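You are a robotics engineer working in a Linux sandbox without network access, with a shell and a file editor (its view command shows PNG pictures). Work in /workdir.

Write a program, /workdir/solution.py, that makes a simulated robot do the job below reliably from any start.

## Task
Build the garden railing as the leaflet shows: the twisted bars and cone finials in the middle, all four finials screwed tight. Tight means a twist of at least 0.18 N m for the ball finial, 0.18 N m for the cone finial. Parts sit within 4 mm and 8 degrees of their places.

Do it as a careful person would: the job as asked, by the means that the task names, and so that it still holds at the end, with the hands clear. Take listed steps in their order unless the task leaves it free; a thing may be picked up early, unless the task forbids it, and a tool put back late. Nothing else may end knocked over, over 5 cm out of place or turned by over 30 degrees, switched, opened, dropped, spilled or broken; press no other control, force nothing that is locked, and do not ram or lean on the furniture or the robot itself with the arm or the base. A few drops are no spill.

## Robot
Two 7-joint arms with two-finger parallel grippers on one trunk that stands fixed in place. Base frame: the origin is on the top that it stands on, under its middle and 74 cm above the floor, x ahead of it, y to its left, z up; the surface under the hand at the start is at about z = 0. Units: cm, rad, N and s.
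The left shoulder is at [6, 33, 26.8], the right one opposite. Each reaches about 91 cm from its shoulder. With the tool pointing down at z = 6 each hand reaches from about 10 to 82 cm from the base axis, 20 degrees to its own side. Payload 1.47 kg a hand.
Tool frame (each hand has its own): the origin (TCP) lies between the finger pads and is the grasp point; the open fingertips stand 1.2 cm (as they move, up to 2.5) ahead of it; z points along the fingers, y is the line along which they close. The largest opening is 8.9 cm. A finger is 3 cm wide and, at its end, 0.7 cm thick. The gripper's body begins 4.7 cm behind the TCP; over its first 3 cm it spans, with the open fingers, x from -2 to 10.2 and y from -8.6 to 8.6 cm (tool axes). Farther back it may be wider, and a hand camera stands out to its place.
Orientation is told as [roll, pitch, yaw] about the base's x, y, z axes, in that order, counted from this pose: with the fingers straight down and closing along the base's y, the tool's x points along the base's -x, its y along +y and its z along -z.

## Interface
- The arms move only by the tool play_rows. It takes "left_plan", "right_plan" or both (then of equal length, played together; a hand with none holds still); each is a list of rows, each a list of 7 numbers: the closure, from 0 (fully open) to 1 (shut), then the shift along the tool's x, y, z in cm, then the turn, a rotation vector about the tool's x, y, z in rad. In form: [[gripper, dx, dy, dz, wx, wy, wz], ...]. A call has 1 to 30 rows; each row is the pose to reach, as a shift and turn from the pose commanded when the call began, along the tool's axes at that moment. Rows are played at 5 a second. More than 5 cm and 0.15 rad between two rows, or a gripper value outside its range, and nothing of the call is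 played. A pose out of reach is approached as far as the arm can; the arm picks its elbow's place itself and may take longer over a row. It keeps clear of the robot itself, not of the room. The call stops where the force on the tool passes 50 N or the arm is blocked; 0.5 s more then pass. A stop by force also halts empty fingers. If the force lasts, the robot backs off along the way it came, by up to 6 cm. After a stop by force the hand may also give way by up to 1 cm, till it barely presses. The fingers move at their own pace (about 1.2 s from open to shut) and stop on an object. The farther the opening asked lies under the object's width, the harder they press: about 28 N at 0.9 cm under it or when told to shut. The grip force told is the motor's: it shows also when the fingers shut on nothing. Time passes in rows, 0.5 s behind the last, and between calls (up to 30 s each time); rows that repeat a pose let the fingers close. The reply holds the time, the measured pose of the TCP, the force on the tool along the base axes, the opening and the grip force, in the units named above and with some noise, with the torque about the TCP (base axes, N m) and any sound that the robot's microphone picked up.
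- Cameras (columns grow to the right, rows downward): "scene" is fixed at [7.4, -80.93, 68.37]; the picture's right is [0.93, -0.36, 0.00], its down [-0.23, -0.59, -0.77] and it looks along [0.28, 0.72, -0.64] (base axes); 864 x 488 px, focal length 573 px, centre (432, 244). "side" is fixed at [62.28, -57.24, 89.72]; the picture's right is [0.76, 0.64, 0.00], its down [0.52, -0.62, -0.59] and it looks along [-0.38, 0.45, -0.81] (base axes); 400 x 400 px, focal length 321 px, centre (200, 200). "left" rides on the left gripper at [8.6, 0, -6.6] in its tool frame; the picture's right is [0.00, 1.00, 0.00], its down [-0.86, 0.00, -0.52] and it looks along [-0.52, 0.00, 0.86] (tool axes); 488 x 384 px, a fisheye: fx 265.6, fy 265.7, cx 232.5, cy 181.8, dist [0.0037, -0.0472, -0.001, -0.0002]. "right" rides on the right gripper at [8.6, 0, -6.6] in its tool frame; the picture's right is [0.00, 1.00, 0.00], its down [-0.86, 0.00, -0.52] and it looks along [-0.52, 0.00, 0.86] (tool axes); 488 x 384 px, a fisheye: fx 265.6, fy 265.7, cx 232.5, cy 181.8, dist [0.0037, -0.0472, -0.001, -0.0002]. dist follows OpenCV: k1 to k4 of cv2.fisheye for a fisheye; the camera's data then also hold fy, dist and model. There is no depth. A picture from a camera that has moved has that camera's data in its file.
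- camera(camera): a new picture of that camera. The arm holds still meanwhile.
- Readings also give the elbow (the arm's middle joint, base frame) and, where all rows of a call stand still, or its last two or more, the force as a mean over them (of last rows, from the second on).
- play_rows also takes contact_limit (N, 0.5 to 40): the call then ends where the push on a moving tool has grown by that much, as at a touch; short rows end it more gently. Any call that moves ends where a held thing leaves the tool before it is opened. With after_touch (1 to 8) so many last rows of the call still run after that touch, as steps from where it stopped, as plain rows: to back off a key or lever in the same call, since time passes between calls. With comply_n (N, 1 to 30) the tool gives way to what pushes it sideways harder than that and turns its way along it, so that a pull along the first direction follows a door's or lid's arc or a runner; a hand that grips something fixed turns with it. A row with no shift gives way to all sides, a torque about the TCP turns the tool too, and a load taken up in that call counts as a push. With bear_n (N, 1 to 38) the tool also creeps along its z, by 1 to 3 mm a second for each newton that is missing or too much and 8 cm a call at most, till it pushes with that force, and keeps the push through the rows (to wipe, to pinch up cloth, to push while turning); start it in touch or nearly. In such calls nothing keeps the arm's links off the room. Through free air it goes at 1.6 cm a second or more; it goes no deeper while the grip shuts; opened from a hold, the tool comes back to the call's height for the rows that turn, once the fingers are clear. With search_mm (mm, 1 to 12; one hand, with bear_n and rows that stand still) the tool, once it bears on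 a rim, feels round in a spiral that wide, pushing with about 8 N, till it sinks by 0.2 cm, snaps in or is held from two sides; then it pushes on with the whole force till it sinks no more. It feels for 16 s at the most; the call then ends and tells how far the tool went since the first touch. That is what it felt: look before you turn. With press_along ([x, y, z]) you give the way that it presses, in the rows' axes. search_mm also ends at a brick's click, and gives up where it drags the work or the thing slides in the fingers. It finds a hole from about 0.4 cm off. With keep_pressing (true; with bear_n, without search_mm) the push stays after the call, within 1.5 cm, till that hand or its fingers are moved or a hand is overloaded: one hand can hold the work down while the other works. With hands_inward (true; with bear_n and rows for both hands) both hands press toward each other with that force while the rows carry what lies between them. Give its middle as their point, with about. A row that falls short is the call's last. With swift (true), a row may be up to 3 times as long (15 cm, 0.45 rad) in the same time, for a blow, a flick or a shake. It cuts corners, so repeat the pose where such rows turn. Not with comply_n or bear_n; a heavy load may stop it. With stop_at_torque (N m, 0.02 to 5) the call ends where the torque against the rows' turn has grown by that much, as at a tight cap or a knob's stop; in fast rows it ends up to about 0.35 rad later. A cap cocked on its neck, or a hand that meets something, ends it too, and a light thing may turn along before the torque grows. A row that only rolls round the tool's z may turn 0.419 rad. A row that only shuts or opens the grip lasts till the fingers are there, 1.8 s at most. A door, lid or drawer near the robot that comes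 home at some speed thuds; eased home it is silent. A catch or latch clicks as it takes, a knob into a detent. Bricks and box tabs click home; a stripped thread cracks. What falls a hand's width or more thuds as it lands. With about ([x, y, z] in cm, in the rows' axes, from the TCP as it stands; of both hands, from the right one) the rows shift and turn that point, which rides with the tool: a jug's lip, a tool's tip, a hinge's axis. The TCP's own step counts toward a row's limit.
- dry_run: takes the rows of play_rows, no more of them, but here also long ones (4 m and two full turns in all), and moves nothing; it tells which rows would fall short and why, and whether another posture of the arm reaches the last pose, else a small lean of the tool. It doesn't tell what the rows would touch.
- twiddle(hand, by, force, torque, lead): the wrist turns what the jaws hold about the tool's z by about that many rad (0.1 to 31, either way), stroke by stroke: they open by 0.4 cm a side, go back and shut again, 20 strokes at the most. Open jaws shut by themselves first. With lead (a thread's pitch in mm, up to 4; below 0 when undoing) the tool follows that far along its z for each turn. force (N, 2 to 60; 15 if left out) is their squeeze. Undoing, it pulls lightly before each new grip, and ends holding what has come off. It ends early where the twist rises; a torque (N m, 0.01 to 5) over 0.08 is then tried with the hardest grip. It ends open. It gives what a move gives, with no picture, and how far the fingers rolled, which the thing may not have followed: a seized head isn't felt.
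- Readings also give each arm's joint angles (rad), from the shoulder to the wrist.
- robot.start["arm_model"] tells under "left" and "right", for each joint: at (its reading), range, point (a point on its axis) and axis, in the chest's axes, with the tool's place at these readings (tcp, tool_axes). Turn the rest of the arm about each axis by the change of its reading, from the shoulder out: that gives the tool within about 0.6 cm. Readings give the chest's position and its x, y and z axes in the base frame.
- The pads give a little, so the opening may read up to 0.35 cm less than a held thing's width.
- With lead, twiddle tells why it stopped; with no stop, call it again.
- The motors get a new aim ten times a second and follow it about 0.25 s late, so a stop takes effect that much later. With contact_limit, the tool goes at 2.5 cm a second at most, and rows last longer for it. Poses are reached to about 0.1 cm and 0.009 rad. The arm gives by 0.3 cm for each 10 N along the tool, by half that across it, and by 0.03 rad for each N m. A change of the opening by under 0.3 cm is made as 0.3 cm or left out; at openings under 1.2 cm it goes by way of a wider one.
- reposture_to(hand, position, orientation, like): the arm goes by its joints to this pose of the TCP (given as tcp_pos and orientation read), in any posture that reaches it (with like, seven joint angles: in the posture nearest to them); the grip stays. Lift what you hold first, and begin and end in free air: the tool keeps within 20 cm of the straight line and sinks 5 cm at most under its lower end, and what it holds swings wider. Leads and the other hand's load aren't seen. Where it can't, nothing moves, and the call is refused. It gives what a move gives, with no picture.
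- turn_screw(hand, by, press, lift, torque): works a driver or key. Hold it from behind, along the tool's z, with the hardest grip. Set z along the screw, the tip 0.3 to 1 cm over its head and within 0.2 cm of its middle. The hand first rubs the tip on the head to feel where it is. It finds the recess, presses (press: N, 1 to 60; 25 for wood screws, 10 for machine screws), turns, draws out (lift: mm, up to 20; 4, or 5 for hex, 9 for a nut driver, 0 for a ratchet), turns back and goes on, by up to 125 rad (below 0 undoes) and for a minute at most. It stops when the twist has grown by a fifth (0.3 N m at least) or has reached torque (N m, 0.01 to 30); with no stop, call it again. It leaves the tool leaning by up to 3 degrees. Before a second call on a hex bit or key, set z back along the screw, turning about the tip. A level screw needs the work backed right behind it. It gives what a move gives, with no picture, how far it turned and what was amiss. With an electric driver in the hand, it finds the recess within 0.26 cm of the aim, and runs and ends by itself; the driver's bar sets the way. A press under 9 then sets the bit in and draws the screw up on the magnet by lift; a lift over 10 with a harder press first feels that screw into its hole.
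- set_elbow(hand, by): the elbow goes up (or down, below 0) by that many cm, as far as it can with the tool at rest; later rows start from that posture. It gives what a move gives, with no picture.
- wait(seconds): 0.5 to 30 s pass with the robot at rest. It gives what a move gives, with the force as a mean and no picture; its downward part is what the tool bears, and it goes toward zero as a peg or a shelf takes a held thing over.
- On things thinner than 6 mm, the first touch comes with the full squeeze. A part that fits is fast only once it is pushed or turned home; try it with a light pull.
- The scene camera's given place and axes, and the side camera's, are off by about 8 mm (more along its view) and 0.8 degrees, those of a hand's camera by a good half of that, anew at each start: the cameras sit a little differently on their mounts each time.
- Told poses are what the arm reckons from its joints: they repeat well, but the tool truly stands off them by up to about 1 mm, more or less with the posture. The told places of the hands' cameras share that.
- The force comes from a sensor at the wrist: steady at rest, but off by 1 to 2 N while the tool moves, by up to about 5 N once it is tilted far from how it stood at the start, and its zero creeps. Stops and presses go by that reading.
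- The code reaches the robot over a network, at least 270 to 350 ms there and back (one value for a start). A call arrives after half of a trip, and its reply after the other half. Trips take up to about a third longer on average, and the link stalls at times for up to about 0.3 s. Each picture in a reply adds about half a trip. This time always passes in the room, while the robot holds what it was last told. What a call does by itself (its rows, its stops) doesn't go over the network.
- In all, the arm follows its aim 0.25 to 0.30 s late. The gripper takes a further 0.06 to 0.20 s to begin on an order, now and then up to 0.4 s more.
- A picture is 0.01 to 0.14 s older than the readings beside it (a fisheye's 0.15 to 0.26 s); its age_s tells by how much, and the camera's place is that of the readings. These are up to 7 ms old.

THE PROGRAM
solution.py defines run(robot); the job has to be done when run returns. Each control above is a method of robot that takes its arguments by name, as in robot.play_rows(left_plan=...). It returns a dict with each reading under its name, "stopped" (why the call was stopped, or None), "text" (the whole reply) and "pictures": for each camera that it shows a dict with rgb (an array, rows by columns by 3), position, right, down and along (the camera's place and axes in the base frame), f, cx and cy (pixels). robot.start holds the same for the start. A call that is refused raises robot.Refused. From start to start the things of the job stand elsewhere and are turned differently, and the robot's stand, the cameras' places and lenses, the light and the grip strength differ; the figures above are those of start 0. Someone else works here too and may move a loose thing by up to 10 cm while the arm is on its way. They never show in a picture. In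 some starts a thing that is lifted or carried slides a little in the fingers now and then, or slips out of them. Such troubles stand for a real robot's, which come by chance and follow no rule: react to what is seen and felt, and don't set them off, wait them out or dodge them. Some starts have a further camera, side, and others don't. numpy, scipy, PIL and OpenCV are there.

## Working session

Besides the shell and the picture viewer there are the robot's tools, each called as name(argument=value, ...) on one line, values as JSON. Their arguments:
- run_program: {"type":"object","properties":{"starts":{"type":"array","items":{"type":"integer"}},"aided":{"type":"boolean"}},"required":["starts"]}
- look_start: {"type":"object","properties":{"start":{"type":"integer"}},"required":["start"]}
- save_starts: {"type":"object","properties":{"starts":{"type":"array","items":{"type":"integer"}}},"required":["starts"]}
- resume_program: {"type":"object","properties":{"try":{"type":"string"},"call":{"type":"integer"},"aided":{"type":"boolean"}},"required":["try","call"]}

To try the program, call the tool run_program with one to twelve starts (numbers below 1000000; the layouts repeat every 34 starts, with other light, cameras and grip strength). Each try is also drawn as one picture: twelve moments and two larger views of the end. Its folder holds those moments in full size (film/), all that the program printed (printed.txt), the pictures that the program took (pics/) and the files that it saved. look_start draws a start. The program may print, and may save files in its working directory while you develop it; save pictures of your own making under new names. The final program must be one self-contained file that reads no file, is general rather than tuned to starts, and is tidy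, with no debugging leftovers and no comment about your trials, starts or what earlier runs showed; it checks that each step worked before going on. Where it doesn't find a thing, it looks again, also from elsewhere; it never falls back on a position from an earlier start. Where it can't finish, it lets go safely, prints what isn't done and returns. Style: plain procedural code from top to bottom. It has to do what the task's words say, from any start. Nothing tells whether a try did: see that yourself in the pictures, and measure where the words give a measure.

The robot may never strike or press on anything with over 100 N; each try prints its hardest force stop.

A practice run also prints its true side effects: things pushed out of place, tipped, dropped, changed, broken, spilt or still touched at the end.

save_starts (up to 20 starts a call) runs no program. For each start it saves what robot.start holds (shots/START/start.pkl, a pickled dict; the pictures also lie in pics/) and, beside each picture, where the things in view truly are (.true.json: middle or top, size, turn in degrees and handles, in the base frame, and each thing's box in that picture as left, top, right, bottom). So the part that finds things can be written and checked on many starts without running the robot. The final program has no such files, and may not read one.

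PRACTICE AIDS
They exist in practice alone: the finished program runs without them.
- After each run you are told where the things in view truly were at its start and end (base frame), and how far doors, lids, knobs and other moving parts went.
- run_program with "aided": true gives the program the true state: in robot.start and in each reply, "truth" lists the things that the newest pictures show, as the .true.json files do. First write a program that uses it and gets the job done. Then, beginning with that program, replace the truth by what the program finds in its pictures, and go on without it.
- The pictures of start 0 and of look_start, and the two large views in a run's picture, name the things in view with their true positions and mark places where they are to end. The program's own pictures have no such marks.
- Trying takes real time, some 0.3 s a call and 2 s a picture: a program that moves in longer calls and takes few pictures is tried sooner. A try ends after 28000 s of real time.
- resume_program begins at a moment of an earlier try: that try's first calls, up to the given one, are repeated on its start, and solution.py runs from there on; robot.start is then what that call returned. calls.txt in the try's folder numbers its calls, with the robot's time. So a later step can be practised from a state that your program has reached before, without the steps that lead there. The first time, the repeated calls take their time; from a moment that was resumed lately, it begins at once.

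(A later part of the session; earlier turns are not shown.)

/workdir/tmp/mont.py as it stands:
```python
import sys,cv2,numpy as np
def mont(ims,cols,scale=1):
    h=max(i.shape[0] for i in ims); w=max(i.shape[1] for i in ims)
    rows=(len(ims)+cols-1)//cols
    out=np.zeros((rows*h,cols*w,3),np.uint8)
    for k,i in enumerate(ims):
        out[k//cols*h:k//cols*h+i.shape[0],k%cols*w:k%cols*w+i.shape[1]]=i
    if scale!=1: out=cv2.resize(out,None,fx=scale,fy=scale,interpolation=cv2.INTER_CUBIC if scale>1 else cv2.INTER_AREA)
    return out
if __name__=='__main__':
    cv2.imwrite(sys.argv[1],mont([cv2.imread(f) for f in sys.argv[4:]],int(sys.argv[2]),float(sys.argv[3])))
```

```bash
cd /workdir; sed -n 380,720p dev/p4_find.py
```

```text
        points = middles[:, None] + ways[:, None] * np.linspace(-length / 2, length / 2, 16)[:, None]
        across = np.cross(ways, (0.01, 0, 1))
        across *= flank / np.linalg.norm(across, axis=1)[:, None]
        on, *beside = [map_coordinates(volume, ((points + side * across[:, None] - corner) / cell).T, order=1, mode="nearest").mean(0)
                       for side in (0, 1, -1)]
        scores = on - np.maximum(*beside) - np.maximum(0.4 - points[..., 2].min(1), 0)
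        order = np.argsort(-scores)[:40]
        best = (middles[order[0]], ways[order[0]]) if scores[order[0]] > 0.25 else None
        ends = np.repeat(points[order][:, [0, -1]], 50, 0)
        ends[1:] += S["dice"].normal(size=ends[1:].shape) * blur * S["dice"].random((len(ends) - 1, 1, 1))
    return best


def identify_again(kinds, thing, views, known):
    """How each of these like parts might lie or stand where one of them was found before."""
    kind, frame = thing["kind"], thing["pose"]
    views = views_for(kind, middle_of(kind, frame), views, known)
    if kind in PROFILES:
        return identify_round(kinds, np.r_[middle_of(kind, frame)[:2], lowest(kind, frame) + 1.3], views)
    found = [judged(each, frame, views, (8, 5, 3, 2, 2), anyhow) for each in kinds for anyhow in (False, True)]
    return identify_long(kinds, line_of(*best_of(found)[1:]), views, found)


def candidates(kinds, views, earlier):
    """Yields fits for one place after another: where parts were found earlier, then where the charts suggest one."""
    tint, finds = TINT_OF[kinds[0]], []
    for k, thing in enumerate(earlier):
        fits = identify_again(kinds, thing, views, besides() + sure(finds) + earlier[k + 1:])
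        finds.append(as_find(fits))
        yield finds[-1]
    like = [thing for thing in besides() + sure(finds) if TINT_OF.get(thing["kind"], "iron") == tint]
    views_left = [without(view, drawn(like)) for view in views]
    for spot in blobs(charter(views_left), tint) if tint != "iron" else ():
        if all(norm(spot - middle_of(find["kind"], find["pose"])) > 2.5 for find in finds):
            finds.append(as_find(identify_round(kinds, spot, views_for(kinds[0], spot, views, besides() + sure(finds)))))
            yield finds[-1]
    while tint == "iron" and (line := clearest_line(charter(views_left), *((26, 2.8) if kinds[0] in RAILS else (13, 2)))):
        finds.append(as_find(identify_long(kinds, line, views_for(kinds[0], line[0], views, besides() + sure(finds)))))
        views_left = [without(view, drawn(finds[-1:])) for view in views_left]
        yield finds[-1]


def as_find(fits):
    return dict(zip(("score", "kind", "pose"), best_of(fits)), fits=fits)


def sure(finds, least=0.5):
    return [find for find in finds if find["score"] > least]


def find_parts(kinds, views, earlier):
    """Adds what the views show of the missing parts of these like kinds, and returns these things."""
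    slots, finds = [kind for kind in kinds for _ in range(missing(kind))], []
    earlier = [thing for thing in earlier if thing["kind"] in kinds]
    for find in candidates([kind for kind in kinds if missing(kind)], views, earlier) if slots else ():
        finds.append(find)
        if len(sure(finds, 0.7)) == len(slots) or len(finds) == len(slots) + 2:
            break
    finds = sorted(sure(finds), key=lambda find: -find["score"])[:len(slots)]
    allotments = [[best_of(find["fits"], kind) for find, kind in zip(finds, order)] for order in permutations(slots, len(finds))]
    things = []
    for score, kind, frame in max(allotments, key=lambda entries: sum(entry[0] for entry in entries)):
        debug("found", kind, round(score, 2), middle_of(kind, frame), round(lean(frame), 2))
        if kind in ("knuckle", "straight") and frame[2, 2] < 0:
            frame = frame @ pose((0, 0, 2 * MIDDLES[kind]), DOWNWARD)
        things.append({"kind": kind, "pose": frame})
    S["things"] += things
    return things


def find_block(views):
    """Finds the block where it was, or else anywhere."""
    block = S["block"]
    views = [without(view, drawn([S["foot"], *built()])) for view in views]
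    frame, quality = refit("block", block["pose"], nearest_views(views, block["pose"][:3, 3], 5))
    if quality < 0.55 or not of_kind("block"):
        frame, score = match(charter(views), TEMPLATES["block"])
        frame, quality = refit("block", facing_as(frame, block["pose"]), nearest_views(views, frame[:3, 3], 5))
        quality *= score > 0.6
    debug("block", round(quality, 2))
    if quality > 0.35:
        block["pose"] = frame
        S["things"] = [*besides(block), block]


def facing_as(frame, before):
    """The pose of a long thing whose ends are alike, with its x pointing the way it did before."""
    return frame @ flat_pose(0, 0, 0, np.pi * (frame[:3, 0] @ before[:3, 0] < 0))


def fit_in_block(kind, x, views):
    near = nearest_views(views, S["block"]["pose"][:3, 3], 4)
    return refit(kind, S["block"]["pose"] @ pose((x, 0, BLOCK_FLOOR)), near, (8, 6, 4, 3, 2, 2))


def find_standing_bars(views):
    for x, kind in zip(BLOCK_X, S["block"]["bars"]):
        frame, quality = fit_in_block(kind, x, views)
        debug("bar", kind, x, round(quality, 2))
        if quality > 0.45 and missing(kind) and all(apart(frame, bar["pose"])[0] > 2 for bar in loose(*BARS)):
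            S["things"].append({"kind": kind, "pose": frame, "stowed": True})


def calibrate(views):
    """Fits the foot, how differently the two arms reckon its place, and the mounts of both hand cameras to the views."""
    clear, start = [without(view, drawn(besides(S["foot"]))) for view in views], foot()

    def arrange(x):
        changes = dict(zip(HANDS, x[6:].reshape(2, 6)))
        frames = {hand: shifted(nudged(start, (x[0], x[1], 0, 0, 0, x[2])), side * x[3:6]) for hand, side in zip(HANDS, (1, -1))}
        return [(dict(view, eye=nudged(view["told"], S["mount"][view["hand"]] + changes[view["hand"]])), frames[view["hand"]])
                for view in clear]

    x, quality = fit(arrange, SHAPES["foot"], [1, 1, 0.1] + [0.02] * 3 + ([0.4] * 3 + [0.01] * 3) * 2, (10, 7, 5, 3, 2, 2))
    debug("calibrate", len(views), x, round(quality, 2))
    if quality < 0.6:
        raise Astray("the foot rail is not in the same place in all pictures")
    move_foot(nudged(start, (x[0], x[1], 0, 0, 0, x[2])))
    for hand, change in zip(HANDS, x[6:].reshape(2, 6)):
        S["mount"][hand] = S["mount"][hand] + change
    for view in views:
        remount(view)


def fit_railing(views, start, reaches=(8, 5, 3, 2, 2)):
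    """Fits the foot with all that is built on it, and keeps the result if it is good. Returns whether it is."""
    views = [without(view, drawn(besides(S["foot"], *built()))) for view in views]
    frame, quality = fit_pose(views, railing_shape(), start, (0.5, 0.5, 0, 0, 0, 0.03), reaches)
    debug("railing", (inverse(foot()) @ frame)[:2, 3], round(quality, 2))
    if quality > 0.4:
        move_foot(frame)
    return quality > 0.4


def find_railing(views):
    """Finds the railing near its last place, or else anywhere in the views. Returns whether it is found."""
    if not fit_railing(views, foot()):
        frame, _ = match(charter([unblocked(view) for view in views]), TEMPLATES["foot"])
        return fit_railing(views, facing_as(frame, foot()))
    return True


# ---------------------------------------------------------------- looking round

OVERVIEW = [(26, 6, 0.0), (50, 18, 0.6), (34, 22, 1.57), (46, 10, 3.14)]  # x, y and yaw of the left hand
UNSEEN = (pose((70, 0, 0)), (49, 200, 27), 0)  # where things may stand as long as none is known


def fence(far, right, left):
    """Walls ahead of the robot and at its sides."""
    return [(pose((far + 50, 0, 50)), (50, 300, 100), 0), (pose((0, max(left, 47) + 50, 50)), (300, 50, 100), 0),
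            (pose((0, min(right, -47) - 50, 50)), (300, 50, 100), 0)]


def view_from(hand, tools):
    """A list with the picture from the best of these (tool pose, cost) pairs, or an empty one."""
    employ(hand)
    ranked = choose(hand, [{"path": [tool], "cost": cost} for tool, cost in tools], gap_now(hand), stances=STANCES[:3])
    return [look(hand)] if go(ranked, least=0.8, tries=4) else []


def view_at(point, distances, yaws, pitches):
    """A list with one picture of the point, by either hand; earlier distances, yaws and pitches are preferred."""
    tools = [(facing(point, distance, yaw, pitch), 0.5 * (a + c) + 0.25 * b)
             for a, distance in enumerate(distances) for b, yaw in enumerate(yaws) for c, pitch in enumerate(pitches)]
    for hand in (S["busy"], other(S["busy"])):
        ranked = choose(hand, [{"path": [tool], "cost": cost} for tool, cost in tools], OPEN, alone=True, stances=STANCES[:1])
        views = any(option["room"] > 1 for option in ranked) and view_from(hand, tools)
        if views:
            return views
    return []


def overview():
    """Pictures of the whole table, taken from above all that may stand on it."""
    views, room = [], S["room"]
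    S["room"] = [UNSEEN, *room]
    label("over")
    for hand in (S["busy"], other(S["busy"])):
        side = 1 if hand == "left" else -1
        for x, y, yaw in OVERVIEW:
            views += view_from(hand, [(tool_pose((x, side * y, 42), side * (yaw + more), 0.1), abs(more)) for more in (0, 0.3, -0.3)])
    S["room"] = room
    if len(views) < 3:
        raise Stuck("the hands cannot get to where the table is seen")
    return views


def foot_views():
    """Close pictures of the foot from many sides, by both hands."""
    views, middle = [], foot()[:3, 3] + 2 * UP
    label("cal")
    for hand in (S["busy"], other(S["busy"])):
        side, bearing = (1 if hand == "left" else -1), heading(middle - shoulder(hand))
        for yaw, pitch, roll, right in ((0.9, 0.5, 0, 0.35), (0.9, -0.1, 0, -0.3), (2.3, 0.3, 0.35, 0), (3.7, 0.55, 0, -0.3),
                                        (3.7, 0, 0, 0.3), (5.2, 0.3, -0.35, 0)):
            views += view_from(hand, [(facing(middle, distance, bearing + side * (yaw + more), pitch, roll, right), abs(more) + distance / 10)
                                      for more in (0, 0.3, -0.3) for distance in (26, 30, 35, 41)])
    return views


def find_missing(views, earlier=()):
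    """Finds the block with the bars in it, and all other missing parts. Returns the latter."""
    views = [unblocked(view) for view in views]
    find_block(views)
    if of_kind("block"):
        find_standing_bars([without(view, drawn(built())) for view in views])
    views = [over_table(view) for view in views]
    return [thing for kinds in (RAILS, BARS, ("knuckle",), FINIALS) for thing in find_parts(kinds, views, earlier)]


def study(thing, views):
    """Close pictures of a thing from two opposite sides, as far as the views do not hold them."""
    kind, middle, more = thing["kind"], middle_of(thing["kind"], thing["pose"]), []
    across = heading(thing["pose"][:3, 0 if kind in RAILS else 2] + 0.01 * (middle - shoulder(S["busy"]))) + np.pi / 2
    boxes = fixtures([thing])

    def open_to(eye):
        return box_distance(boxes, np.linspace(middle, eye, 40)[4:]).min() > 0.6

    eyes = [view["eye"][:3, 3] for view in views if norm(view["eye"][:3, 3] - middle) < 36
            and sample(view["free"], project(view, middle[None, None]))]
    label("study " + kind)
    for side in (across, across + np.pi):
        if not any(open_to(eye) and (middle - eye)[:2] @ (np.cos(side), np.sin(side)) > 5 for eye in eyes):
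            yaws = sorted(side + np.array([0, 0.5, -0.5, 1, -1]), key=lambda yaw: not open_to((facing(middle, 24, yaw) @ LENS)[:3, 3]))
            more += view_at(middle, (23, 28, 34), yaws, (0, 0.3))
    return more


def take_stock(views, finds=()):
    """Makes sure of these finds from close by, and does so with the missing parts. Returns the views, with the new ones."""
    finds = finds or find_missing(views)
    for _ in range(3):
        count, places = len(views), [middle_of(thing["kind"], thing["pose"]) for thing in finds]
        for thing in finds:
            views = views + study(thing, views)
        if len(views) == count:
            break
        forget(*finds)
        finds = [thing for thing in find_missing(views, finds)
                 if all(norm(middle_of(thing["kind"], thing["pose"]) - place) > 3 for place in places)]
    return views


def tell_bars_apart(views):
    """Looks at the block from both sides to learn which two of its holes hold the twisted bars."""
    label("block")
    frame = S["block"]["pose"]
    for side in (1, -1):
        yaws = heading(side * frame[:3, 1]) + np.array([0, 0.4, -0.4, 0.8, -0.8])
        views = views + view_at(frame[:3, 3] + 9 * UP, (27, 32, 38), yaws, (-0.2, 0.1))
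    twist = [fit_in_block("twisted", x, views)[1] - fit_in_block("plain", x, views)[1] for x in BLOCK_X]
    debug("twist", np.array(twist))
    S["block"]["bars"] = ["twisted" if amount >= sorted(twist)[2] else "plain" for amount in twist]
    return views


def complete_stock(views, needed, finds=()):
    """Takes stock; as long as a needed kind is short, looks more closely at one part of the table after another."""
    views = take_stock(views, finds)
    far, right, left = S["edges"]
    spots = [np.array([x, y, 0]) for x in np.arange(6, far, 22) for y in np.linspace(right + 10, left - 10, 5)]
    while spots and any(map(missing, needed)):
        seen = charter([unblocked(view) for view in views])("seen", 1.3)
        spots.sort(key=lambda spot: np.median(seen[np.linalg.norm(CELLS - spot[:2], axis=2) < 12]))
        label("more")
        debug("short of", [kind for kind in COUNTS if missing(kind)])
        for spot in spots[:5]:
            views = views + view_at(spot, (38, 46, 54), spins(8), (0.3, -0.1))
        del spots[:5]
        views = take_stock(views)
    debug("stock", " ".join(f"{thing['kind'][:3]}{thing['pose'][:3, 3].round(1)}{'L' * lying(thing['pose'])}" for thing in besides(*built())))


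def first_survey():
    """Finds the room, the foot and the loose things, and how the hand cameras sit on their mounts."""
    links = np.vstack([link_spheres(*chain(hand, joints_now(hand)[None])[:2])[0][0] for hand in HANDS])
    S.update(things=[], edges=(100, -90, 75), block={"kind": "block", "pose": np.eye(4), "bars": BARS * 2})
    S["room"] = [UNSEEN, *fence(max(68, links[:, 0].max() + 16), links[:, 1].min() - 14, links[:, 1].max() + 14)]
    for hand in ("right", "left", "right"):
        park(hand)
    S["room"] = fence(68, 0, 0)
    views = overview()
    frame, score = match(charter([unblocked(view) for view in views]), TEMPLATES["leaflet"], 2 * np.pi, 120)
    if score > 0.6:
        S["things"].append({"kind": "leaflet", "pose": frame})
    chart = charter([unblocked(view) for view in views])
    S["edges"] = table_edges(chart)
    S["foot"] = {"kind": "foot", "pose": match(chart, TEMPLATES["foot"])[0]}
    S["things"].append(S["foot"])
    calibrate(views)
    for leaflet in of_kind("leaflet"):
        leaflet["pose"] = refit("leaflet", leaflet["pose"], views)[0]
    finds = find_missing(views)
    if not of_kind("block"):
        raise Astray("the bars are not found")
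    S["room"] = fence(*S["edges"])
    views += foot_views()
    calibrate(views)
    find_block(views)
    views = tell_bars_apart(views)
    forget(*loose(*BARS))
    find_standing_bars(views)
    complete_stock(views, COUNTS, [thing for thing in finds if thing["kind"] not in BARS])
    S["things"] += [{"kind": "rest", "pose": flat_pose(*rail["pose"][:2, 3], 0, heading(rail["pose"][:3, 0]))}
                    for rail in of_kind("straight") if rail["pose"][2, 3] > REST_TOP / 2]


def in_place(thing, views):
    """Whether the views leave no doubt that a part is where it was."""
    kind, frame = thing["kind"], thing["pose"]
    share = overlap(views_for(kind, middle_of(kind, frame), [unblocked(view) for view in views], besides(thing)), kind, frame)
    debug("in place", kind, round(share, 2))
    return share > 0.35


def survey(kind):
    """Looks the table over again after something has moved."""
    views = overview()
    if not find_railing(views):
        raise Astray("the railing is not found")
    forget(*[thing for thing in loose(*COUNTS) if not in_place(thing, views)])
    complete_stock(views, [kind])
```

View /workdir/tmp/a.png

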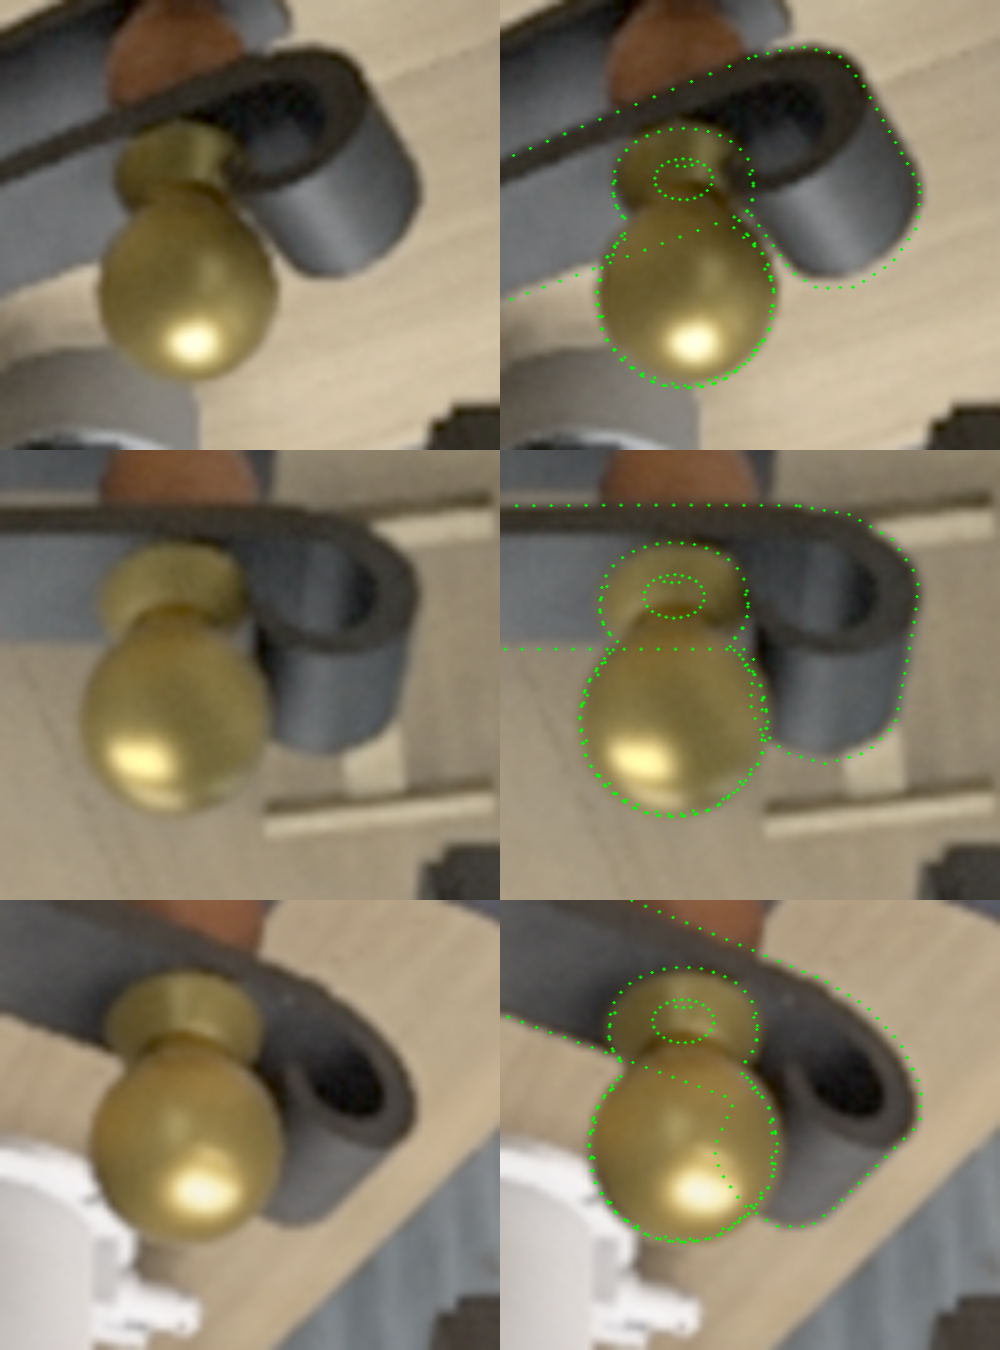

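```bash
cd /workdir; cat tmp/sc.py; cat tmp/k.sh; cat tmp/from.sh; cat tmp/env.py; cat tmp/pics.py
```

```text
exec(open('/workdir/tmp/env.py').read())
ims=[]
for run in ('019_start240','019_start249','019_start246'):
    d=load(run)
    for i,p in enumerate(d['pics']):
        if p['label']=='check ball' and len(ims)<6:
            S['mount'][p['hand']]=p['mount']; v=view_of(p)
            B=[t for t in built() if t['kind']=='ball']; x=-12
            T=[t for t in p['truth'] if t['name']=='ball finial' and abs(t['centre'][2]-21.3)<.2]
            if not T: continue
            f=foot()@pose((x,0,19.3)); c=project(v,apply(foot(),[(x*1.1,0,21)]))[0].astype(int)
            box=(c[0]-50,c[1]-45,c[0]+50,c[1]+45)
            if min(box)<0: continue
            ims+=[overlay(v,[],box,5,.6),overlay(v,[(SHAPES['ball'],f),(SHAPES['scrolled'],foot()@pose((0,0,18.5)))],box,5,.6)]; break
save(ims,2)
#!/bin/bash
# k.sh run_start from to [pattern] [width]
grep -E "${4:-PLAN|ASTRAY|DROP|bad grip|landed|short of|option failed|refused|no route|check|stock}" /workdir/runs/$1/log.txt | sed 's/np.float64//g; s/  */ /g' | awk -F'[][ ]' -v a=${2:-0} -v b=${3:-99999} '$2>=a && $2<=b' | cut -c1-${5:-170}
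#!/bin/bash
# from.sh run_start pattern [lines] [width]: log from the first line with the pattern on
sed 's/np.float64//g; s/  */ /g; s/hardest press of base, trunk or arm so far/HP/' /workdir/runs/$1/log.txt | sed -n "/$2/,\$p" | grep -v -E "identify|parked|\] block|\] bar |in place|\] stock|\] top|\] pin" | head -${3:-60} | cut -c1-${4:-190}
import sys,pickle
sys.path.insert(0,'/workdir/tmp')
src=''.join(open(f'/workdir/dev/{n}').read() for n in open('/workdir/dev/parts.txt').read().split())
exec(src)
from mont import mont
def load(run):
    d=pickle.load(open(f'/workdir/runs/{run}/data.pkl' if not run.endswith('pkl') else run,'rb')); S.clear(); S.update(d['S'])
    import glob
    files=[f for f in sorted(glob.glob(f'/workdir/runs/{run}/pics/*.png'),key=lambda f:int(f.split('/')[-1].split('_')[0])) if not f.split('/')[-1].startswith('000')]
    for p,f in zip(d['pics'],files): p['file']=f
    return d
def rgb_of(p): return p['rgb'] if 'rgb' in p else cv2.imread(p['file'])[:,:,::-1].copy()
def view_of(p):
    v=dict(p,rgb=rgb_of(p)); v['dist']=[float(k) for k in v['dist']]; v['image']=cv2.GaussianBlur(np.float32(v['rgb']),(0,0),.6); v['free']=np.ones(v['image'].shape[:2],np.uint8)
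    if v['hand']: remount(v)
    return v
def overlay(v,items,box=None,sc=3,g=.7):
    x0,y0,x1,y1=box or (0,0,v['rgb'].shape[1],v['rgb'].shape[0])
    im=np.uint8(255*(v['rgb'][y0:y1,x0:x1,::-1]/255.)**g); im=cv2.resize(im,None,fx=sc,fy=sc,interpolation=cv2.INTER_CUBIC)
    for it in items:
        if isinstance(it,np.ndarray): px=project(v,it)
        else:
            m=outline(v,apply(it[1],it[0]['points']),it[0])
            if not m: continue
            px=m[3]
        for p in px:
            q=((p-(x0,y0)+.5)*sc-.5)
            if abs(q).max()<1e4: cv2.circle(im,(int(q[0]*16),int(q[1]*16)),16,(0,255,0),-1,cv2.LINE_AA,4)
    return im
def save(ims,cols): cv2.imwrite('/workdir/tmp/a.png',mont(ims,cols,1))
def truths(d):
    allt={}
    for T in [d['start'].get('truth',[])]+[p['truth'] or [] for p in d['pics']]:
        for t in T: allt[t['name'],tuple(np.round(np.array(t['centre'])/2)) if t['name'] not in ('foot rail','railing leaflet','bar block','rail rest') else 0]=t
    out=[]
    for t in allt.values():
        if not any(u['name']==t['name'] and norm(np.array(u['centre'])-t['centre'])<1 for u in out): out.append(t)
    return out
SURVEY=[136,137,138,139,140,141,142,144,145,153,157,158]
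KIND={'foot rail':'foot','plain bar':'plain','twisted bar':'twisted','copper knuckle':'knuckle','straight rail':'straight','scrolled rail':'scrolled','ball finial':'ball','cone finial':'cone','bar block':'block','rail rest':'rest','railing leaflet':'leaflet'}
HALF={'foot':2.3,'plain':9.5,'twisted':9.5,'knuckle':1.5,'straight':.4,'scrolled':1.6,'ball':1.95,'cone':2.75,'block':2,'rest':.6,'leaflet':13.3}
LOG=[]
def debug(*a): LOG.append(a)
def compare(things,T):
    out=[]
    for t in things:
        grp=[g for g in (RAILS,BARS,('knuckle',),FINIALS) if t['kind'] in g]
        if not grp: continue
        C=[u for u in T if KIND[u['name']] in grp[0]]
        if not C: out.append(t['kind'][:3]+'?'); continue
        mid=apply(t['pose'],(0,0,HALF[t['kind']])); u=min(C,key=lambda u:norm(mid-u['centre']))
        e=mid-u['centre']; tl=np.degrees(lean(t['pose'])); dt=abs(tl-u['tilt'])
        if t['kind'] in('knuckle','straight'): dt=min(dt,abs(180-tl-u['tilt']))
        bad=norm(e)>.6 or dt>15 or KIND[u['name']]!=t['kind']
        out.append((bad,f"{'BAD ' if bad else ''}{t['kind'][:3]}{'/'+u['name'][:3] if KIND[u['name']]!=t['kind'] else ''} e{norm(e[:2]):.1f},{e[2]:.1f} t{tl:.0f}/{u['tilt']}"))
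    return out
exec(open('/workdir/tmp/env.py').read())
import re
d=load(sys.argv[1]); ims=[]
box=tuple(map(int,sys.argv[5].split(','))) if len(sys.argv)>5 else (0,0,488,384); g=float(sys.argv[6]) if len(sys.argv)>6 else .8
sel=sys.argv[2]
for i,p in enumerate(d['pics']):
    if (i in eval(f'list(np.r_[{sel}])') if re.match(r'^[\d,:]+$',sel) else re.search(sel,p['label'])):
        im=np.uint8(255*(rgb_of(p)[box[1]:box[3],box[0]:box[2],::-1]/255.)**g); im=cv2.resize(im,None,fx=float(sys.argv[4]),fy=float(sys.argv[4]),interpolation=cv2.INTER_AREA if float(sys.argv[4])<1 else cv2.INTER_CUBIC)
        cv2.putText(im,f"{i} {p['hand'][0]} {p['label']}",(3,14),0,.5,(0,0,255),1); ims.append(im)
save(ims,int(sys.argv[3]))
```

```bash
cd /workdir; tmp/k.sh 019_start241 0 99999 "PLAN|ASTRAY|DROP|bad grip|short of|option failed|no route|check|MOVE|down |press|\] in " 200 | head -70
```

```text
[162 p29] PLAN twisted -4.0 left 7.0 0 [45.011 27.867 0.8 ] 0.02
[232 p32] MOVE [19.91, -8.67, 19.36] [0.007, 0.01, 1.644] F [0.1, -0.3, -1.5] gap 1.2
[256 p34] MOVE [18.87, -8.8, 19.33] [-0.002, 0.007, 1.646] F [0.0, -0.3, -1.6] gap 1.2
[256 p34] in -0.03 [18.87, -8.8, 19.33] [-0.002, 0.007, 1.646] F [0.0, -0.3, -1.6] gap 1.2
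[267 p34] down 0.01 [18.9, -8.75, 15.97] [-0.002, 0.007, 1.646] F [0.0, -0.4, -1.5] gap 1.2
[273 p35] check twisted [((0.11), 0.75), ((0.34), 0.51), ((1.39), 0.29), ((1.98), 0.44), ((2.93), 0.23), ((3.36), 0.24)]
[273 p35] PLAN twisted 4.0 left 6.7 0 [44.098 17.783 0.8 ] 0.01
[321 p38] MOVE [26.1, -8.24, 19.34] [0.007, 0.002, 1.646] F [0.0, -0.5, -1.7] gap 1.2
[346 p40] in -0.78 [26.94, -8.13, 18.56] [0.002, 0.0, 1.644] F [-0.2, -0.2, -1.4] gap 1.2
[350 p40] down 0.01 [26.97, -8.14, 15.95] [0.002, 0.0, 1.644] F [-0.2, -0.4, -1.4] gap 1.2
[356 p41] check twisted [((0.05), 0.67), ((0.42), 0.5), ((1.5), 0.38), ((2.06), 0.33), ((2.46), 0.26), ((3.55), 0.17)]
[356 p41] PLAN plain -12.0 right 6.3 0 [43.382 12.806 0.8 ] 0.01
[412 p44] MOVE [11.89, -9.1, 19.26] [0.005, 0.012, -1.497] F [-0.5, -0.1, -0.6] gap 1.2
[437 p46] in -0.73 [11.0, -9.25, 18.53] [0.002, 0.016, -1.498] F [-0.4, -0.8, -2.2] gap 1.2
[441 p46] down 0.00 [11.0, -9.23, 15.86] [0.002, 0.016, -1.498] F [-0.6, -0.2, -2.0] gap 1.2
[446 p47] check plain [((-0.08), 0.82), ((0.66), 0.58), ((1.36), 0.38), ((1.94), 0.39), ((2.8), 0.36), ((3.39), 0.25)]
[446 p47] PLAN plain 12.0 right 6.9 0 [44.497 22.716 0.8 ] 0.01
[491 p50] MOVE [34.05, -7.58, 19.3] [0.003, 0.012, 1.641] F [-0.8, -0.8, -2.2] gap 1.2
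[516 p52] in -0.77 [34.97, -7.51, 18.53] [0.002, 0.01, 1.641] F [-0.8, -0.6, -1.9] gap 1.2
[520 p52] down 0.05 [34.94, -7.5, 15.95] [0.002, 0.01, 1.641] F [-0.5, -0.5, -2.1] gap 1.2
[525 p53] check plain [((-0.07), 0.82), ((0.74), 0.59), ((1.37), 0.47), ((2.02), 0.48), ((2.87), 0.46), ((3.53), 0.35)]
[525 p53] PLAN straight 0.0 right 6.3 0 [ 38.539 -41.875 1.21 ] 0.0
[569 p57] MOVE [22.82, -8.48, 22.21] [-0.004, 0.011, 0.072] F [-0.6, -0.3, -3.7] gap 2.4
[569 p57] in 0.13 [22.82, -8.48, 22.21] [-0.004, 0.011, 0.072] F [-0.6, -0.3, -3.7] gap 2.4
[574 p57] MOVE [22.89, -8.44, 20.06] [-0.002, -0.094, 0.07] F [-1.6, -0.4, 0.0] gap 2.4 the right tool went since the first touch: [0.09, 0.03, -1.86] stopped in row 3 (right hand): it sank and bears 
[574 p57] press 18.20 [22.89, -8.44, 20.06] [-0.002, -0.094, 0.07] F [-1.6, -0.4, 0.0] gap 2.4 the right tool went since the first touch: [0.09, 0.03, -1.86] stopped in row 3 (right hand): it sank and
[576 p57] MOVE [22.89, -8.44, 20.01] [-0.002, -0.096, 0.073] F [-2.8, -1.0, -2.0] gap 2.4
[576 p57] down 3.45 [22.89, -8.44, 20.01] [-0.002, -0.096, 0.073] F [-2.8, -1.0, -2.0] gap 2.4
[594 p57] press 17.74 [22.57, -8.52, 19.6] [0.005, -0.098, 0.054] F [-0.3, -0.2, 4.2] gap 2.4 the right tool went since the first touch: [-0.34, -0.2, -0.4]
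[595 p57] MOVE [22.57, -8.52, 19.58] [0.009, -0.098, 0.065] F [-0.3, -0.1, 0.6] gap 2.4
[595 p57] down 3.02 [22.57, -8.52, 19.58] [0.009, -0.098, 0.065] F [-0.3, -0.1, 0.6] gap 2.4
[598 p57] press 17.71 [22.53, -8.48, 19.57] [0.005, -0.098, 0.065] F [1.4, -0.2, 2.9] gap 2.4
[599 p57] MOVE [22.54, -8.52, 19.56] [0.007, -0.098, 0.065] F [0.8, 0.2, 0.2] gap 2.4
[599 p57] down 3.00 [22.54, -8.52, 19.56] [0.007, -0.098, 0.065] F [0.8, 0.2, 0.2] gap 2.4
[606 p58] check straight [((0.07), 0.19), ((0.8), 0.05), ((1.36), 0.06), ((1.97), 0.03), ((2.86), 0.05), ((3.52), 0.06)]
[611 p59] check straight [((0.09), 0.15), ((0.64), 0.01), ((1.38), 0.04), ((2.02), 0.04), ((2.74), 0.04), ((3.48), 0.02)]
[645 p67] in place scrolled 0.81
[645 p67] in place knuckle 0.79
[645 p67] in place knuckle 0.8
[645 p67] in place knuckle 0.83
[645 p67] in place knuckle 0.83
[645 p67] in place ball 0.65
[645 p67] in place ball 0.67
[645 p67] in place cone 0.73
[645 p67] in place cone 0.57
[645 p67] PLAN straight 0.0 left 4.4 0.0 stop rough [23.096 -9.047 17.717] 1.04
[683 p69] MOVE [46.14, 43.06, 2.94] [-0.328, 0.0, -3.142] F [0.3, -1.2, -3.2] gap 2.36
[696 p71] PLAN straight 0.0 left 6.9 0 [45.562 43.993 0.148] 0.0
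[740 p75] in -0.77 [23.07, -8.34, 21.94] [-0.002, 0.0, -3.063] F [0.0, -0.6, -3.8] gap 2.4
[746 p75] down 0.03 [23.08, -8.48, 17.24] [0.001, 0.009, -3.063] F [-0.8, -0.3, 4.8] gap 2.4
[753 p76] check straight [((-0.08), 0.11), ((0.69), 0.02), ((1.39), 0.07), ((2.02), 0.02), ((2.82), 0.01), ((3.56), 0.02)]
[758 p77] check straight [((0.11), 0.14), ((0.68), 0.04), ((1.42), 0.08), ((1.94), 0.06), ((2.8), 0.0), ((3.46), -0.01)]
[793 p85] in place scrolled 0.77
[793 p85] in place knuckle 0.79
[793 p85] in place knuckle 0.8
[793 p85] in place knuckle 0.82
[793 p85] in place knuckle 0.82
[793 p85] in place ball 0.66
[793 p85] in place ball 0.66
[793 p85] in place cone 0.73
[793 p85] in place cone 0.59
[805 p87] PLAN knuckle -12.0 right 5.2 0 [ 32.552 -40.486 0. ] 0.0
[853 p91] in -0.72 [10.96, -9.26, 22.26] [0.003, 0.0, 0.072] F [-0.5, -0.7, -1.1] gap 2.64
[858 p91] down -0.48 [10.89, -9.21, 17.8] [0.002, 0.002, 0.072] F [-0.7, -0.1, -0.9] gap 2.64
[862 p91] MOVE [10.92, -9.27, 29.69] [-0.005, -0.002, 0.072] F [-0.6, -0.2, -0.4] gap 4.36 heard: thud, thud, thud
[864 p92] check knuckle [((0.07), 0.21), ((0.45), 0.09), ((1.4), -0.02), ((2.5), 0.11), ((2.98), 0.11), ((3.54), 0.1)]
[871 p93] check knuckle [((-0.13), 0.31), ((0.8), 0.15), ((1.55), 0.05), ((2.09), 0.0), ((3.03), 0.19), ((3.08), 0.16)]
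[906 p101] in place scrolled 0.77
[906 p101] in place knuckle 0.8
[906 p101] in place knuckle 0.82
```

```bash
cd /workdir; python3 tmp/pics.py 019_start241 55,56,57,58,67,68,73,74,75,76 3 0.8; tmp/from.sh 019_start241 "PLAN straight" 50 230
```

```text
[525 p53] PLAN straight 0.0 right 6.3 0 [ 38.539 -41.875 1.21 ] 0.0
[534 p54] refit straight [-0.036 0.008 0.05 ] 0.0 0.85 0.84 []
[538 p55] refit straight [-0.001 -0.008 0.013] 0.0 0.84 0.83 []
[538 p55] TRUE straight rail [38.5, -41.8, 1.6] [1.2, 2.0] -91.0 0
[544 p55] grip [38.56, -41.89, 3.15] [-0.001, 0.0, -1.594] F [-1.2, -0.3, -0.1] gap 2.4
[559 p57] held straight 0 0 [ 0.123 0.038 -0.133 -0. 0.006 0.002] 0.84
[559 p57] held straight 0 0.15 [ 0.071 0.038 -0.196 0. -0.133 0.002] 0.81
[559 p57] held straight 0 -0.15 [-0.145 0.036 -0.012 0. 0.141 0.001] 0.78
[559 p57] held straight 0 0.005600664804277478 [ 0.092 0.035 -0. -0. -0.018 0.001] 0.84
[559 p57] railing [-0.128 0.047] 0.82
[567 p57] over [-0.033 -0.052]
[567 p57] TRUE straight rail [22.7, -8.5, 20.9] [20.3, 21.5] 4.0 1
[569 p57] MOVE [22.82, -8.48, 22.21] [-0.004, 0.011, 0.072] F [-0.6, -0.3, -3.7] gap 2.4
[569 p57] in 0.13 [22.82, -8.48, 22.21] [-0.004, 0.011, 0.072] F [-0.6, -0.3, -3.7] gap 2.4
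[574 p57] MOVE [22.89, -8.44, 20.06] [-0.002, -0.094, 0.07] F [-1.6, -0.4, 0.0] gap 2.4 the right tool went since the first touch: [0.09, 0.03, -1.86] stopped in row 3 (right hand): it sank and bears again, or is held from two sid
[574 p57] press 18.20 [22.89, -8.44, 20.06] [-0.002, -0.094, 0.07] F [-1.6, -0.4, 0.0] gap 2.4 the right tool went since the first touch: [0.09, 0.03, -1.86] stopped in row 3 (right hand): it sank and bears again, or is held from 
[576 p57] MOVE [22.89, -8.44, 20.01] [-0.002, -0.096, 0.073] F [-2.8, -1.0, -2.0] gap 2.4
[576 p57] down 3.45 [22.89, -8.44, 20.01] [-0.002, -0.096, 0.073] F [-2.8, -1.0, -2.0] gap 2.4
[594 p57] press 17.74 [22.57, -8.52, 19.6] [0.005, -0.098, 0.054] F [-0.3, -0.2, 4.2] gap 2.4 the right tool went since the first touch: [-0.34, -0.2, -0.4]
[595 p57] MOVE [22.57, -8.52, 19.58] [0.009, -0.098, 0.065] F [-0.3, -0.1, 0.6] gap 2.4
[595 p57] down 3.02 [22.57, -8.52, 19.58] [0.009, -0.098, 0.065] F [-0.3, -0.1, 0.6] gap 2.4
[598 p57] press 17.71 [22.53, -8.48, 19.57] [0.005, -0.098, 0.065] F [1.4, -0.2, 2.9] gap 2.4
[599 p57] MOVE [22.54, -8.52, 19.56] [0.007, -0.098, 0.065] F [0.8, 0.2, 0.2] gap 2.4
[599 p57] down 3.00 [22.54, -8.52, 19.56] [0.007, -0.098, 0.065] F [0.8, 0.2, 0.2] gap 2.4
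[606 p58] railing [-0.004 -0.041] 0.79
[606 p58] check straight [((0.07), 0.19), ((0.8), 0.05), ((1.36), 0.06), ((1.97), 0.03), ((2.86), 0.05), ((3.52), 0.06)]
[606 p58] TRUE straight rail [22.7, -8.5, 18.1] [14.9, 21.3] 4.0 12
[611 p59] railing [0.029 0.088] 0.86
[611 p59] check straight [((0.09), 0.15), ((0.64), 0.01), ((1.38), 0.04), ((2.02), 0.04), ((2.74), 0.04), ((3.48), 0.02)]
[611 p59] TRUE straight rail [22.7, -8.5, 18.1] [14.9, 21.3] 4.0 12
[645 p67] railing [ 0.061 -0.086] 0.72
[645 p67] found straight 0.66 [23.03 -8.708 17.92 ] 2.1
[645 p67] TRUE straight rail [22.7, -8.5, 18.1] [14.9, 21.3] 4.0 12
[645 p67] PLAN straight 0.0 left 4.4 0.0 stop rough [23.096 -9.047 17.717] 1.04
[659 p68] refit straight [ 0.128 -0.041 -0.011] 1.04 1.0 0.24 []
[662 p69] refit straight [ 0.06 -0.001 -0.007] 1.04 0.77 0.33 []
[662 p69] TRUE straight rail [22.7, -8.5, 18.1] [14.9, 21.3] 4.0 12
[669 p69] grip [23.05, -8.71, 19.36] [-0.004, 0.209, -3.075] F [-0.6, 2.0, 0.7] gap 2.4
[683 p69] MOVE [46.14, 43.06, 2.94] [-0.328, 0.0, -3.142] F [0.3, -1.2, -3.2] gap 2.36
[683 p69] landed 0.47 [46.14, 43.06, 2.94] [-0.328, 0.0, -3.142] F [0.3, -1.2, -3.2] gap 2.36
[696 p71] found straight 0.8 [45.562 43.993 0.548] 0.0
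[696 p71] TRUE straight rail [45.5, 44.0, 0.4] [0.0, 0.8] 0.0 0
[696 p71] PLAN straight 0.0 left 6.9 0 [45.562 43.993 0.148] 0.0
[703 p72] refit straight [ 0.025 -0.001 -0.037] 0.0 0.67 0.83 []
[707 p73] refit straight [-0.019 -0.016 0.053] 0.0 0.66 0.84 []
[707 p73] TRUE straight rail [45.5, 44.0, 0.4] [0.0, 0.8] 0.0 0
[713 p73] grip [45.6, 43.98, 2.67] [0.003, -0.002, 3.14] F [0.2, -0.4, 0.3] gap 2.4
[728 p75] held straight 0 0 [-0.016 0.03 0.037 0.001 0.001 -0.001] 0.55
[728 p75] held straight 0 0.15 [-0.023 0.029 0.035 0.001 -0.149 -0.001] 0.55
[728 p75] held straight 0 -0.15 [0.011 0.091 0.422 0.001 0.088 0.009] 0.35
```

View /workdir/tmp/a.png

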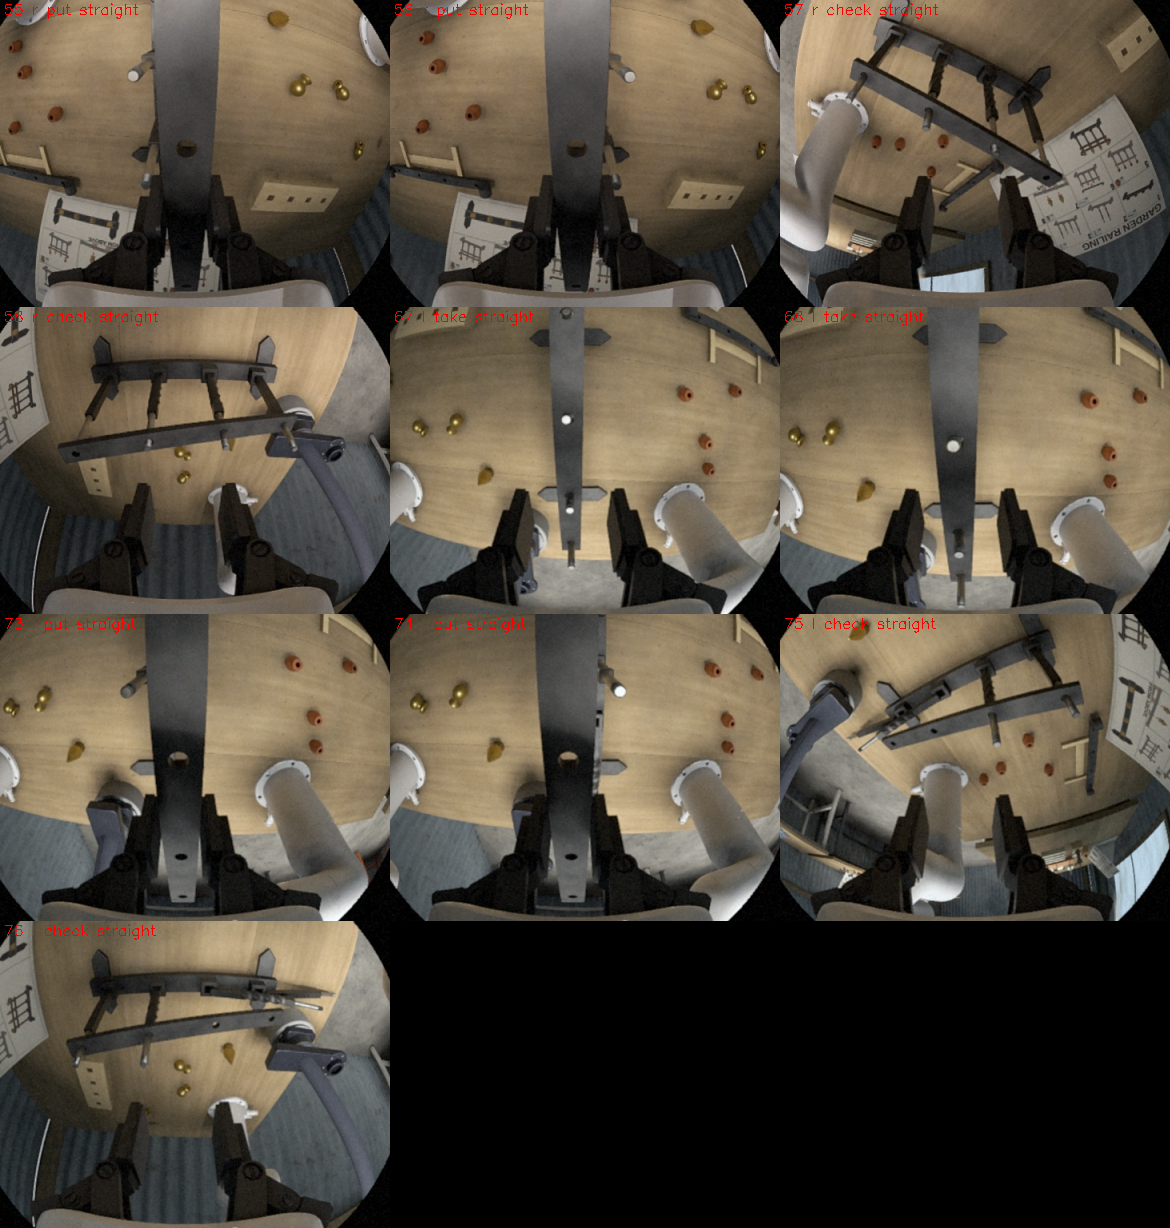

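```bash
cd /workdir; for f in runs/01[3-9]_*/log.txt; do awk -v f=$(basename $(dirname $f)) '/PLAN/{k=$4} (k=="straight"||k=="scrolled") && /\] (in|press|down) -?[0-9]/{printf "%s %s %s %s; ", (last!=k? "\n" f " " k : ""), $3, $4, ""; last=k}' $f; done | cut -c1-200; echo
```

```text
014_start136 straight in -0.86 ;  down 0.09 ; 
014_start136 scrolled in -0.80 ;  down 0.27 ; 
014_start137 straight in -0.74 ;  down 0.15 ; 
014_start140 straight in -0.78 ;  down 0.03 ; 
014_start140 scrolled in -0.73 ;  down 0.05 ; 
014_start141 straight in -0.78 ;  down 0.03 ; 
016_start170 straight in -0.77 ;  down 0.01 ; 
016_start170 scrolled in 1.17 ; 
016_start175 straight in -0.77 ;  down 0.12 ; 
016_start176 straight in -0.82 ;  down 0.03 ; 
016_start180 straight in -0.80 ;  down 0.17 ; 
016_start192 straight in -0.80 ;  down 0.04 ; 
016_start192 scrolled in -0.76 ;  down 0.11 ; 
016_start201 straight in -0.88 ;  down 0.10 ; 
016_start201 scrolled in -0.77 ;  down 0.37 ;  press 18.83 ;  down 0.34 ; 
017_start205 straight in -0.78 ;  down 0.04 ; 
017_start208 straight in -0.82 ;  down -0.02 ; 
017_start211 straight in -0.81 ;  down 0.03 ; 
018_start217 straight in -0.79 ;  down 0.15 ; 
018_start218 straight in -0.74 ;  down 0.06 ; 
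018_start220 straight in -0.80 ;  down 0.11 ; 
018_start221 straight in -0.76 ;  down 0.01 ; 
018_start221 scrolled in -0.84 ;  down 0.19 ; 
018_start223 straight in -0.80 ;  down 0.10 ; 
018_start224 straight in -0.79 ;  down 0.13 ; 
019_start239 straight in -0.83 ;  down 0.07 ; 
019_start239 scrolled in -0.75 ;  down 0.04 ; 
019_start240 straight in -0.84 ;  down 0.07 ; 
019_start240 scrolled in 0.32 ;  in -0.80 ;  down -0.06 ; 
019_start241 straight in 0.13 ;  press 18.20 ;  down 3.45 ;  press 17.74 ;  down 3.02 ;  press 17.71 ;  down 3.00 ;  in -0.77 ;  down 0.03 ; 
019_start245 straight in -0.71 ;  down 0.13 ; 
019_start245 scrolled in -0.83 ;  down 0.07 ; 
019_start246 straight in -0.82 ;  down 0.08 ; 
019_start246 scrolled in -0.80 ;  down 0.08 ; 
019_start247 straight in -0.76 ;  down -0.02 ; 
019_start247 scrolled in -0.77 ;  down 0.13 ; 
019_start249 straight in -0.72 ;  down 0.07 ; 
019_start249 scrolled in 0.37 ;  in -0.86 ;  down -0.05 ; 
```

```bash
cd /workdir; tmp/k.sh 019_start241 555 570 "pin|held|over|railing"; python3 tmp/calls.py 019_start241 r 559 600 | cut -c1-260; cat tmp/calls.py
```

```text
[559 p57] held straight 0 0 [ 0.123 0.038 -0.133 -0. 0.006 0.002] 0.84
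[559 p57] held straight 0 0.15 [ 0.071 0.038 -0.196 0. -0.133 0.002] 0.81
[559 p57] held straight 0 -0.15 [-0.145 0.036 -0.012 0. 0.141 0.001] 0.78
[559 p57] held straight 0 0.005600664804277478 [ 0.092 0.035 -0. -0. -0.018 0.001] 0.84
[559 p57] railing [-0.128 0.047] 0.82
[559 p57] pin [-0.068 -0.05 ] 0.55
[559 p57] pin [-0.021 0.002] 0.93
[567 p57] over [-0.033 -0.052]
559.3 wait  [25.71, -11.22, 24.84] [-0.002, 0.005, 0.073] F [-0.6, -0.4, -3.9] T [0.06, -0.09, 0.0] 2.4 21.4  
561.6 play_r 2 [22.8, -8.42, 24.87] [-0.002, 0.012, 0.071] F [-0.7, -0.2, -4.1] T [0.04, -0.12, -0.01] 2.4 20.7  
564.6 play_r 10 [22.75, -8.48, 22.92] [-0.003, 0.014, 0.072] F [-0.2, -0.4, -4.2] T [0.05, -0.04, 0.01] 2.4 20.6  
566.7 play_r 6 [22.75, -8.5, 22.39] [-0.003, 0.014, 0.072] F [-1.1, -0.4, -4.2] T [0.06, -0.16, 0.01] 2.4 20.9  
568.9 play_r 14 [22.82, -8.48, 22.21] [-0.004, 0.011, 0.072] F [-0.6, -0.3, -3.7] T [0.06, -0.17, -0.01] 2.4 21.2  stopped in row 6 (right hand): the force on the tool changed by as muc
574.4 play_r 3 [22.89, -8.44, 20.06] [-0.002, -0.094, 0.07] F [-1.6, -0.4, 0.0] T [0.07, -0.19, -0.02] 2.4 21.2  stopped in row 3 (right hand): it sank and bears again, or is held fro
576.0 play_r 20 [22.89, -8.44, 20.01] [-0.002, -0.096, 0.073] F [-2.8, -1.0, -2.0] T [0.07, -0.26, 0.04] 2.4 21.0  stopped in row 4 (right hand): the force on the tool changed by as muc
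593.5 play_r 3 [22.57, -8.52, 19.6] [0.005, -0.098, 0.054] F [-0.3, -0.2, 4.2] T [0.11, -0.04, 0.09] 2.4 20.4  
595.3 play_r 18 [22.57, -8.52, 19.58] [0.009, -0.098, 0.065] F [-0.3, -0.1, 0.6] T [0.11, -0.04, 0.01] 2.4 20.9  stopped in row 4 (right hand): the force on the tool changed by as muc
597.8 play_r 8 [22.53, -8.48, 19.57] [0.005, -0.098, 0.065] F [1.4, -0.2, 2.9] T [0.12, -0.3, 0.03] 2.4 20.7  
599.3 play_r 18 [22.54, -8.52, 19.56] [0.007, -0.098, 0.065] F [0.8, 0.2, 0.2] T [0.12, -0.11, 0.02] 2.4 20.8  stopped in row 3 (right hand): the force on the tool changed by as muc
import pickle,sys
d=pickle.load(open(f'/workdir/runs/{sys.argv[1]}/data.pkl','rb')); h={'l':'left','r':'right'}[sys.argv[2]]
for l in d['log']:
    if float(sys.argv[3])<=l.get('clock',0)<=float(sys.argv[4]) and h+'_tcp_pos' in l:
        a=l['args']; n=len(a.get(h+'_plan',[]))
        print(l['clock'],l['call'][:6],n or '',l[h+'_tcp_pos'],l[h+'_orientation'],'F',l[h+'_contact_force'],'T',l[h+'_wrist_torque'],l[h+'_finger_gap'],l[h+'_finger_force'],l.get('heard',''),(l['stopped'] or '')[:70])
```

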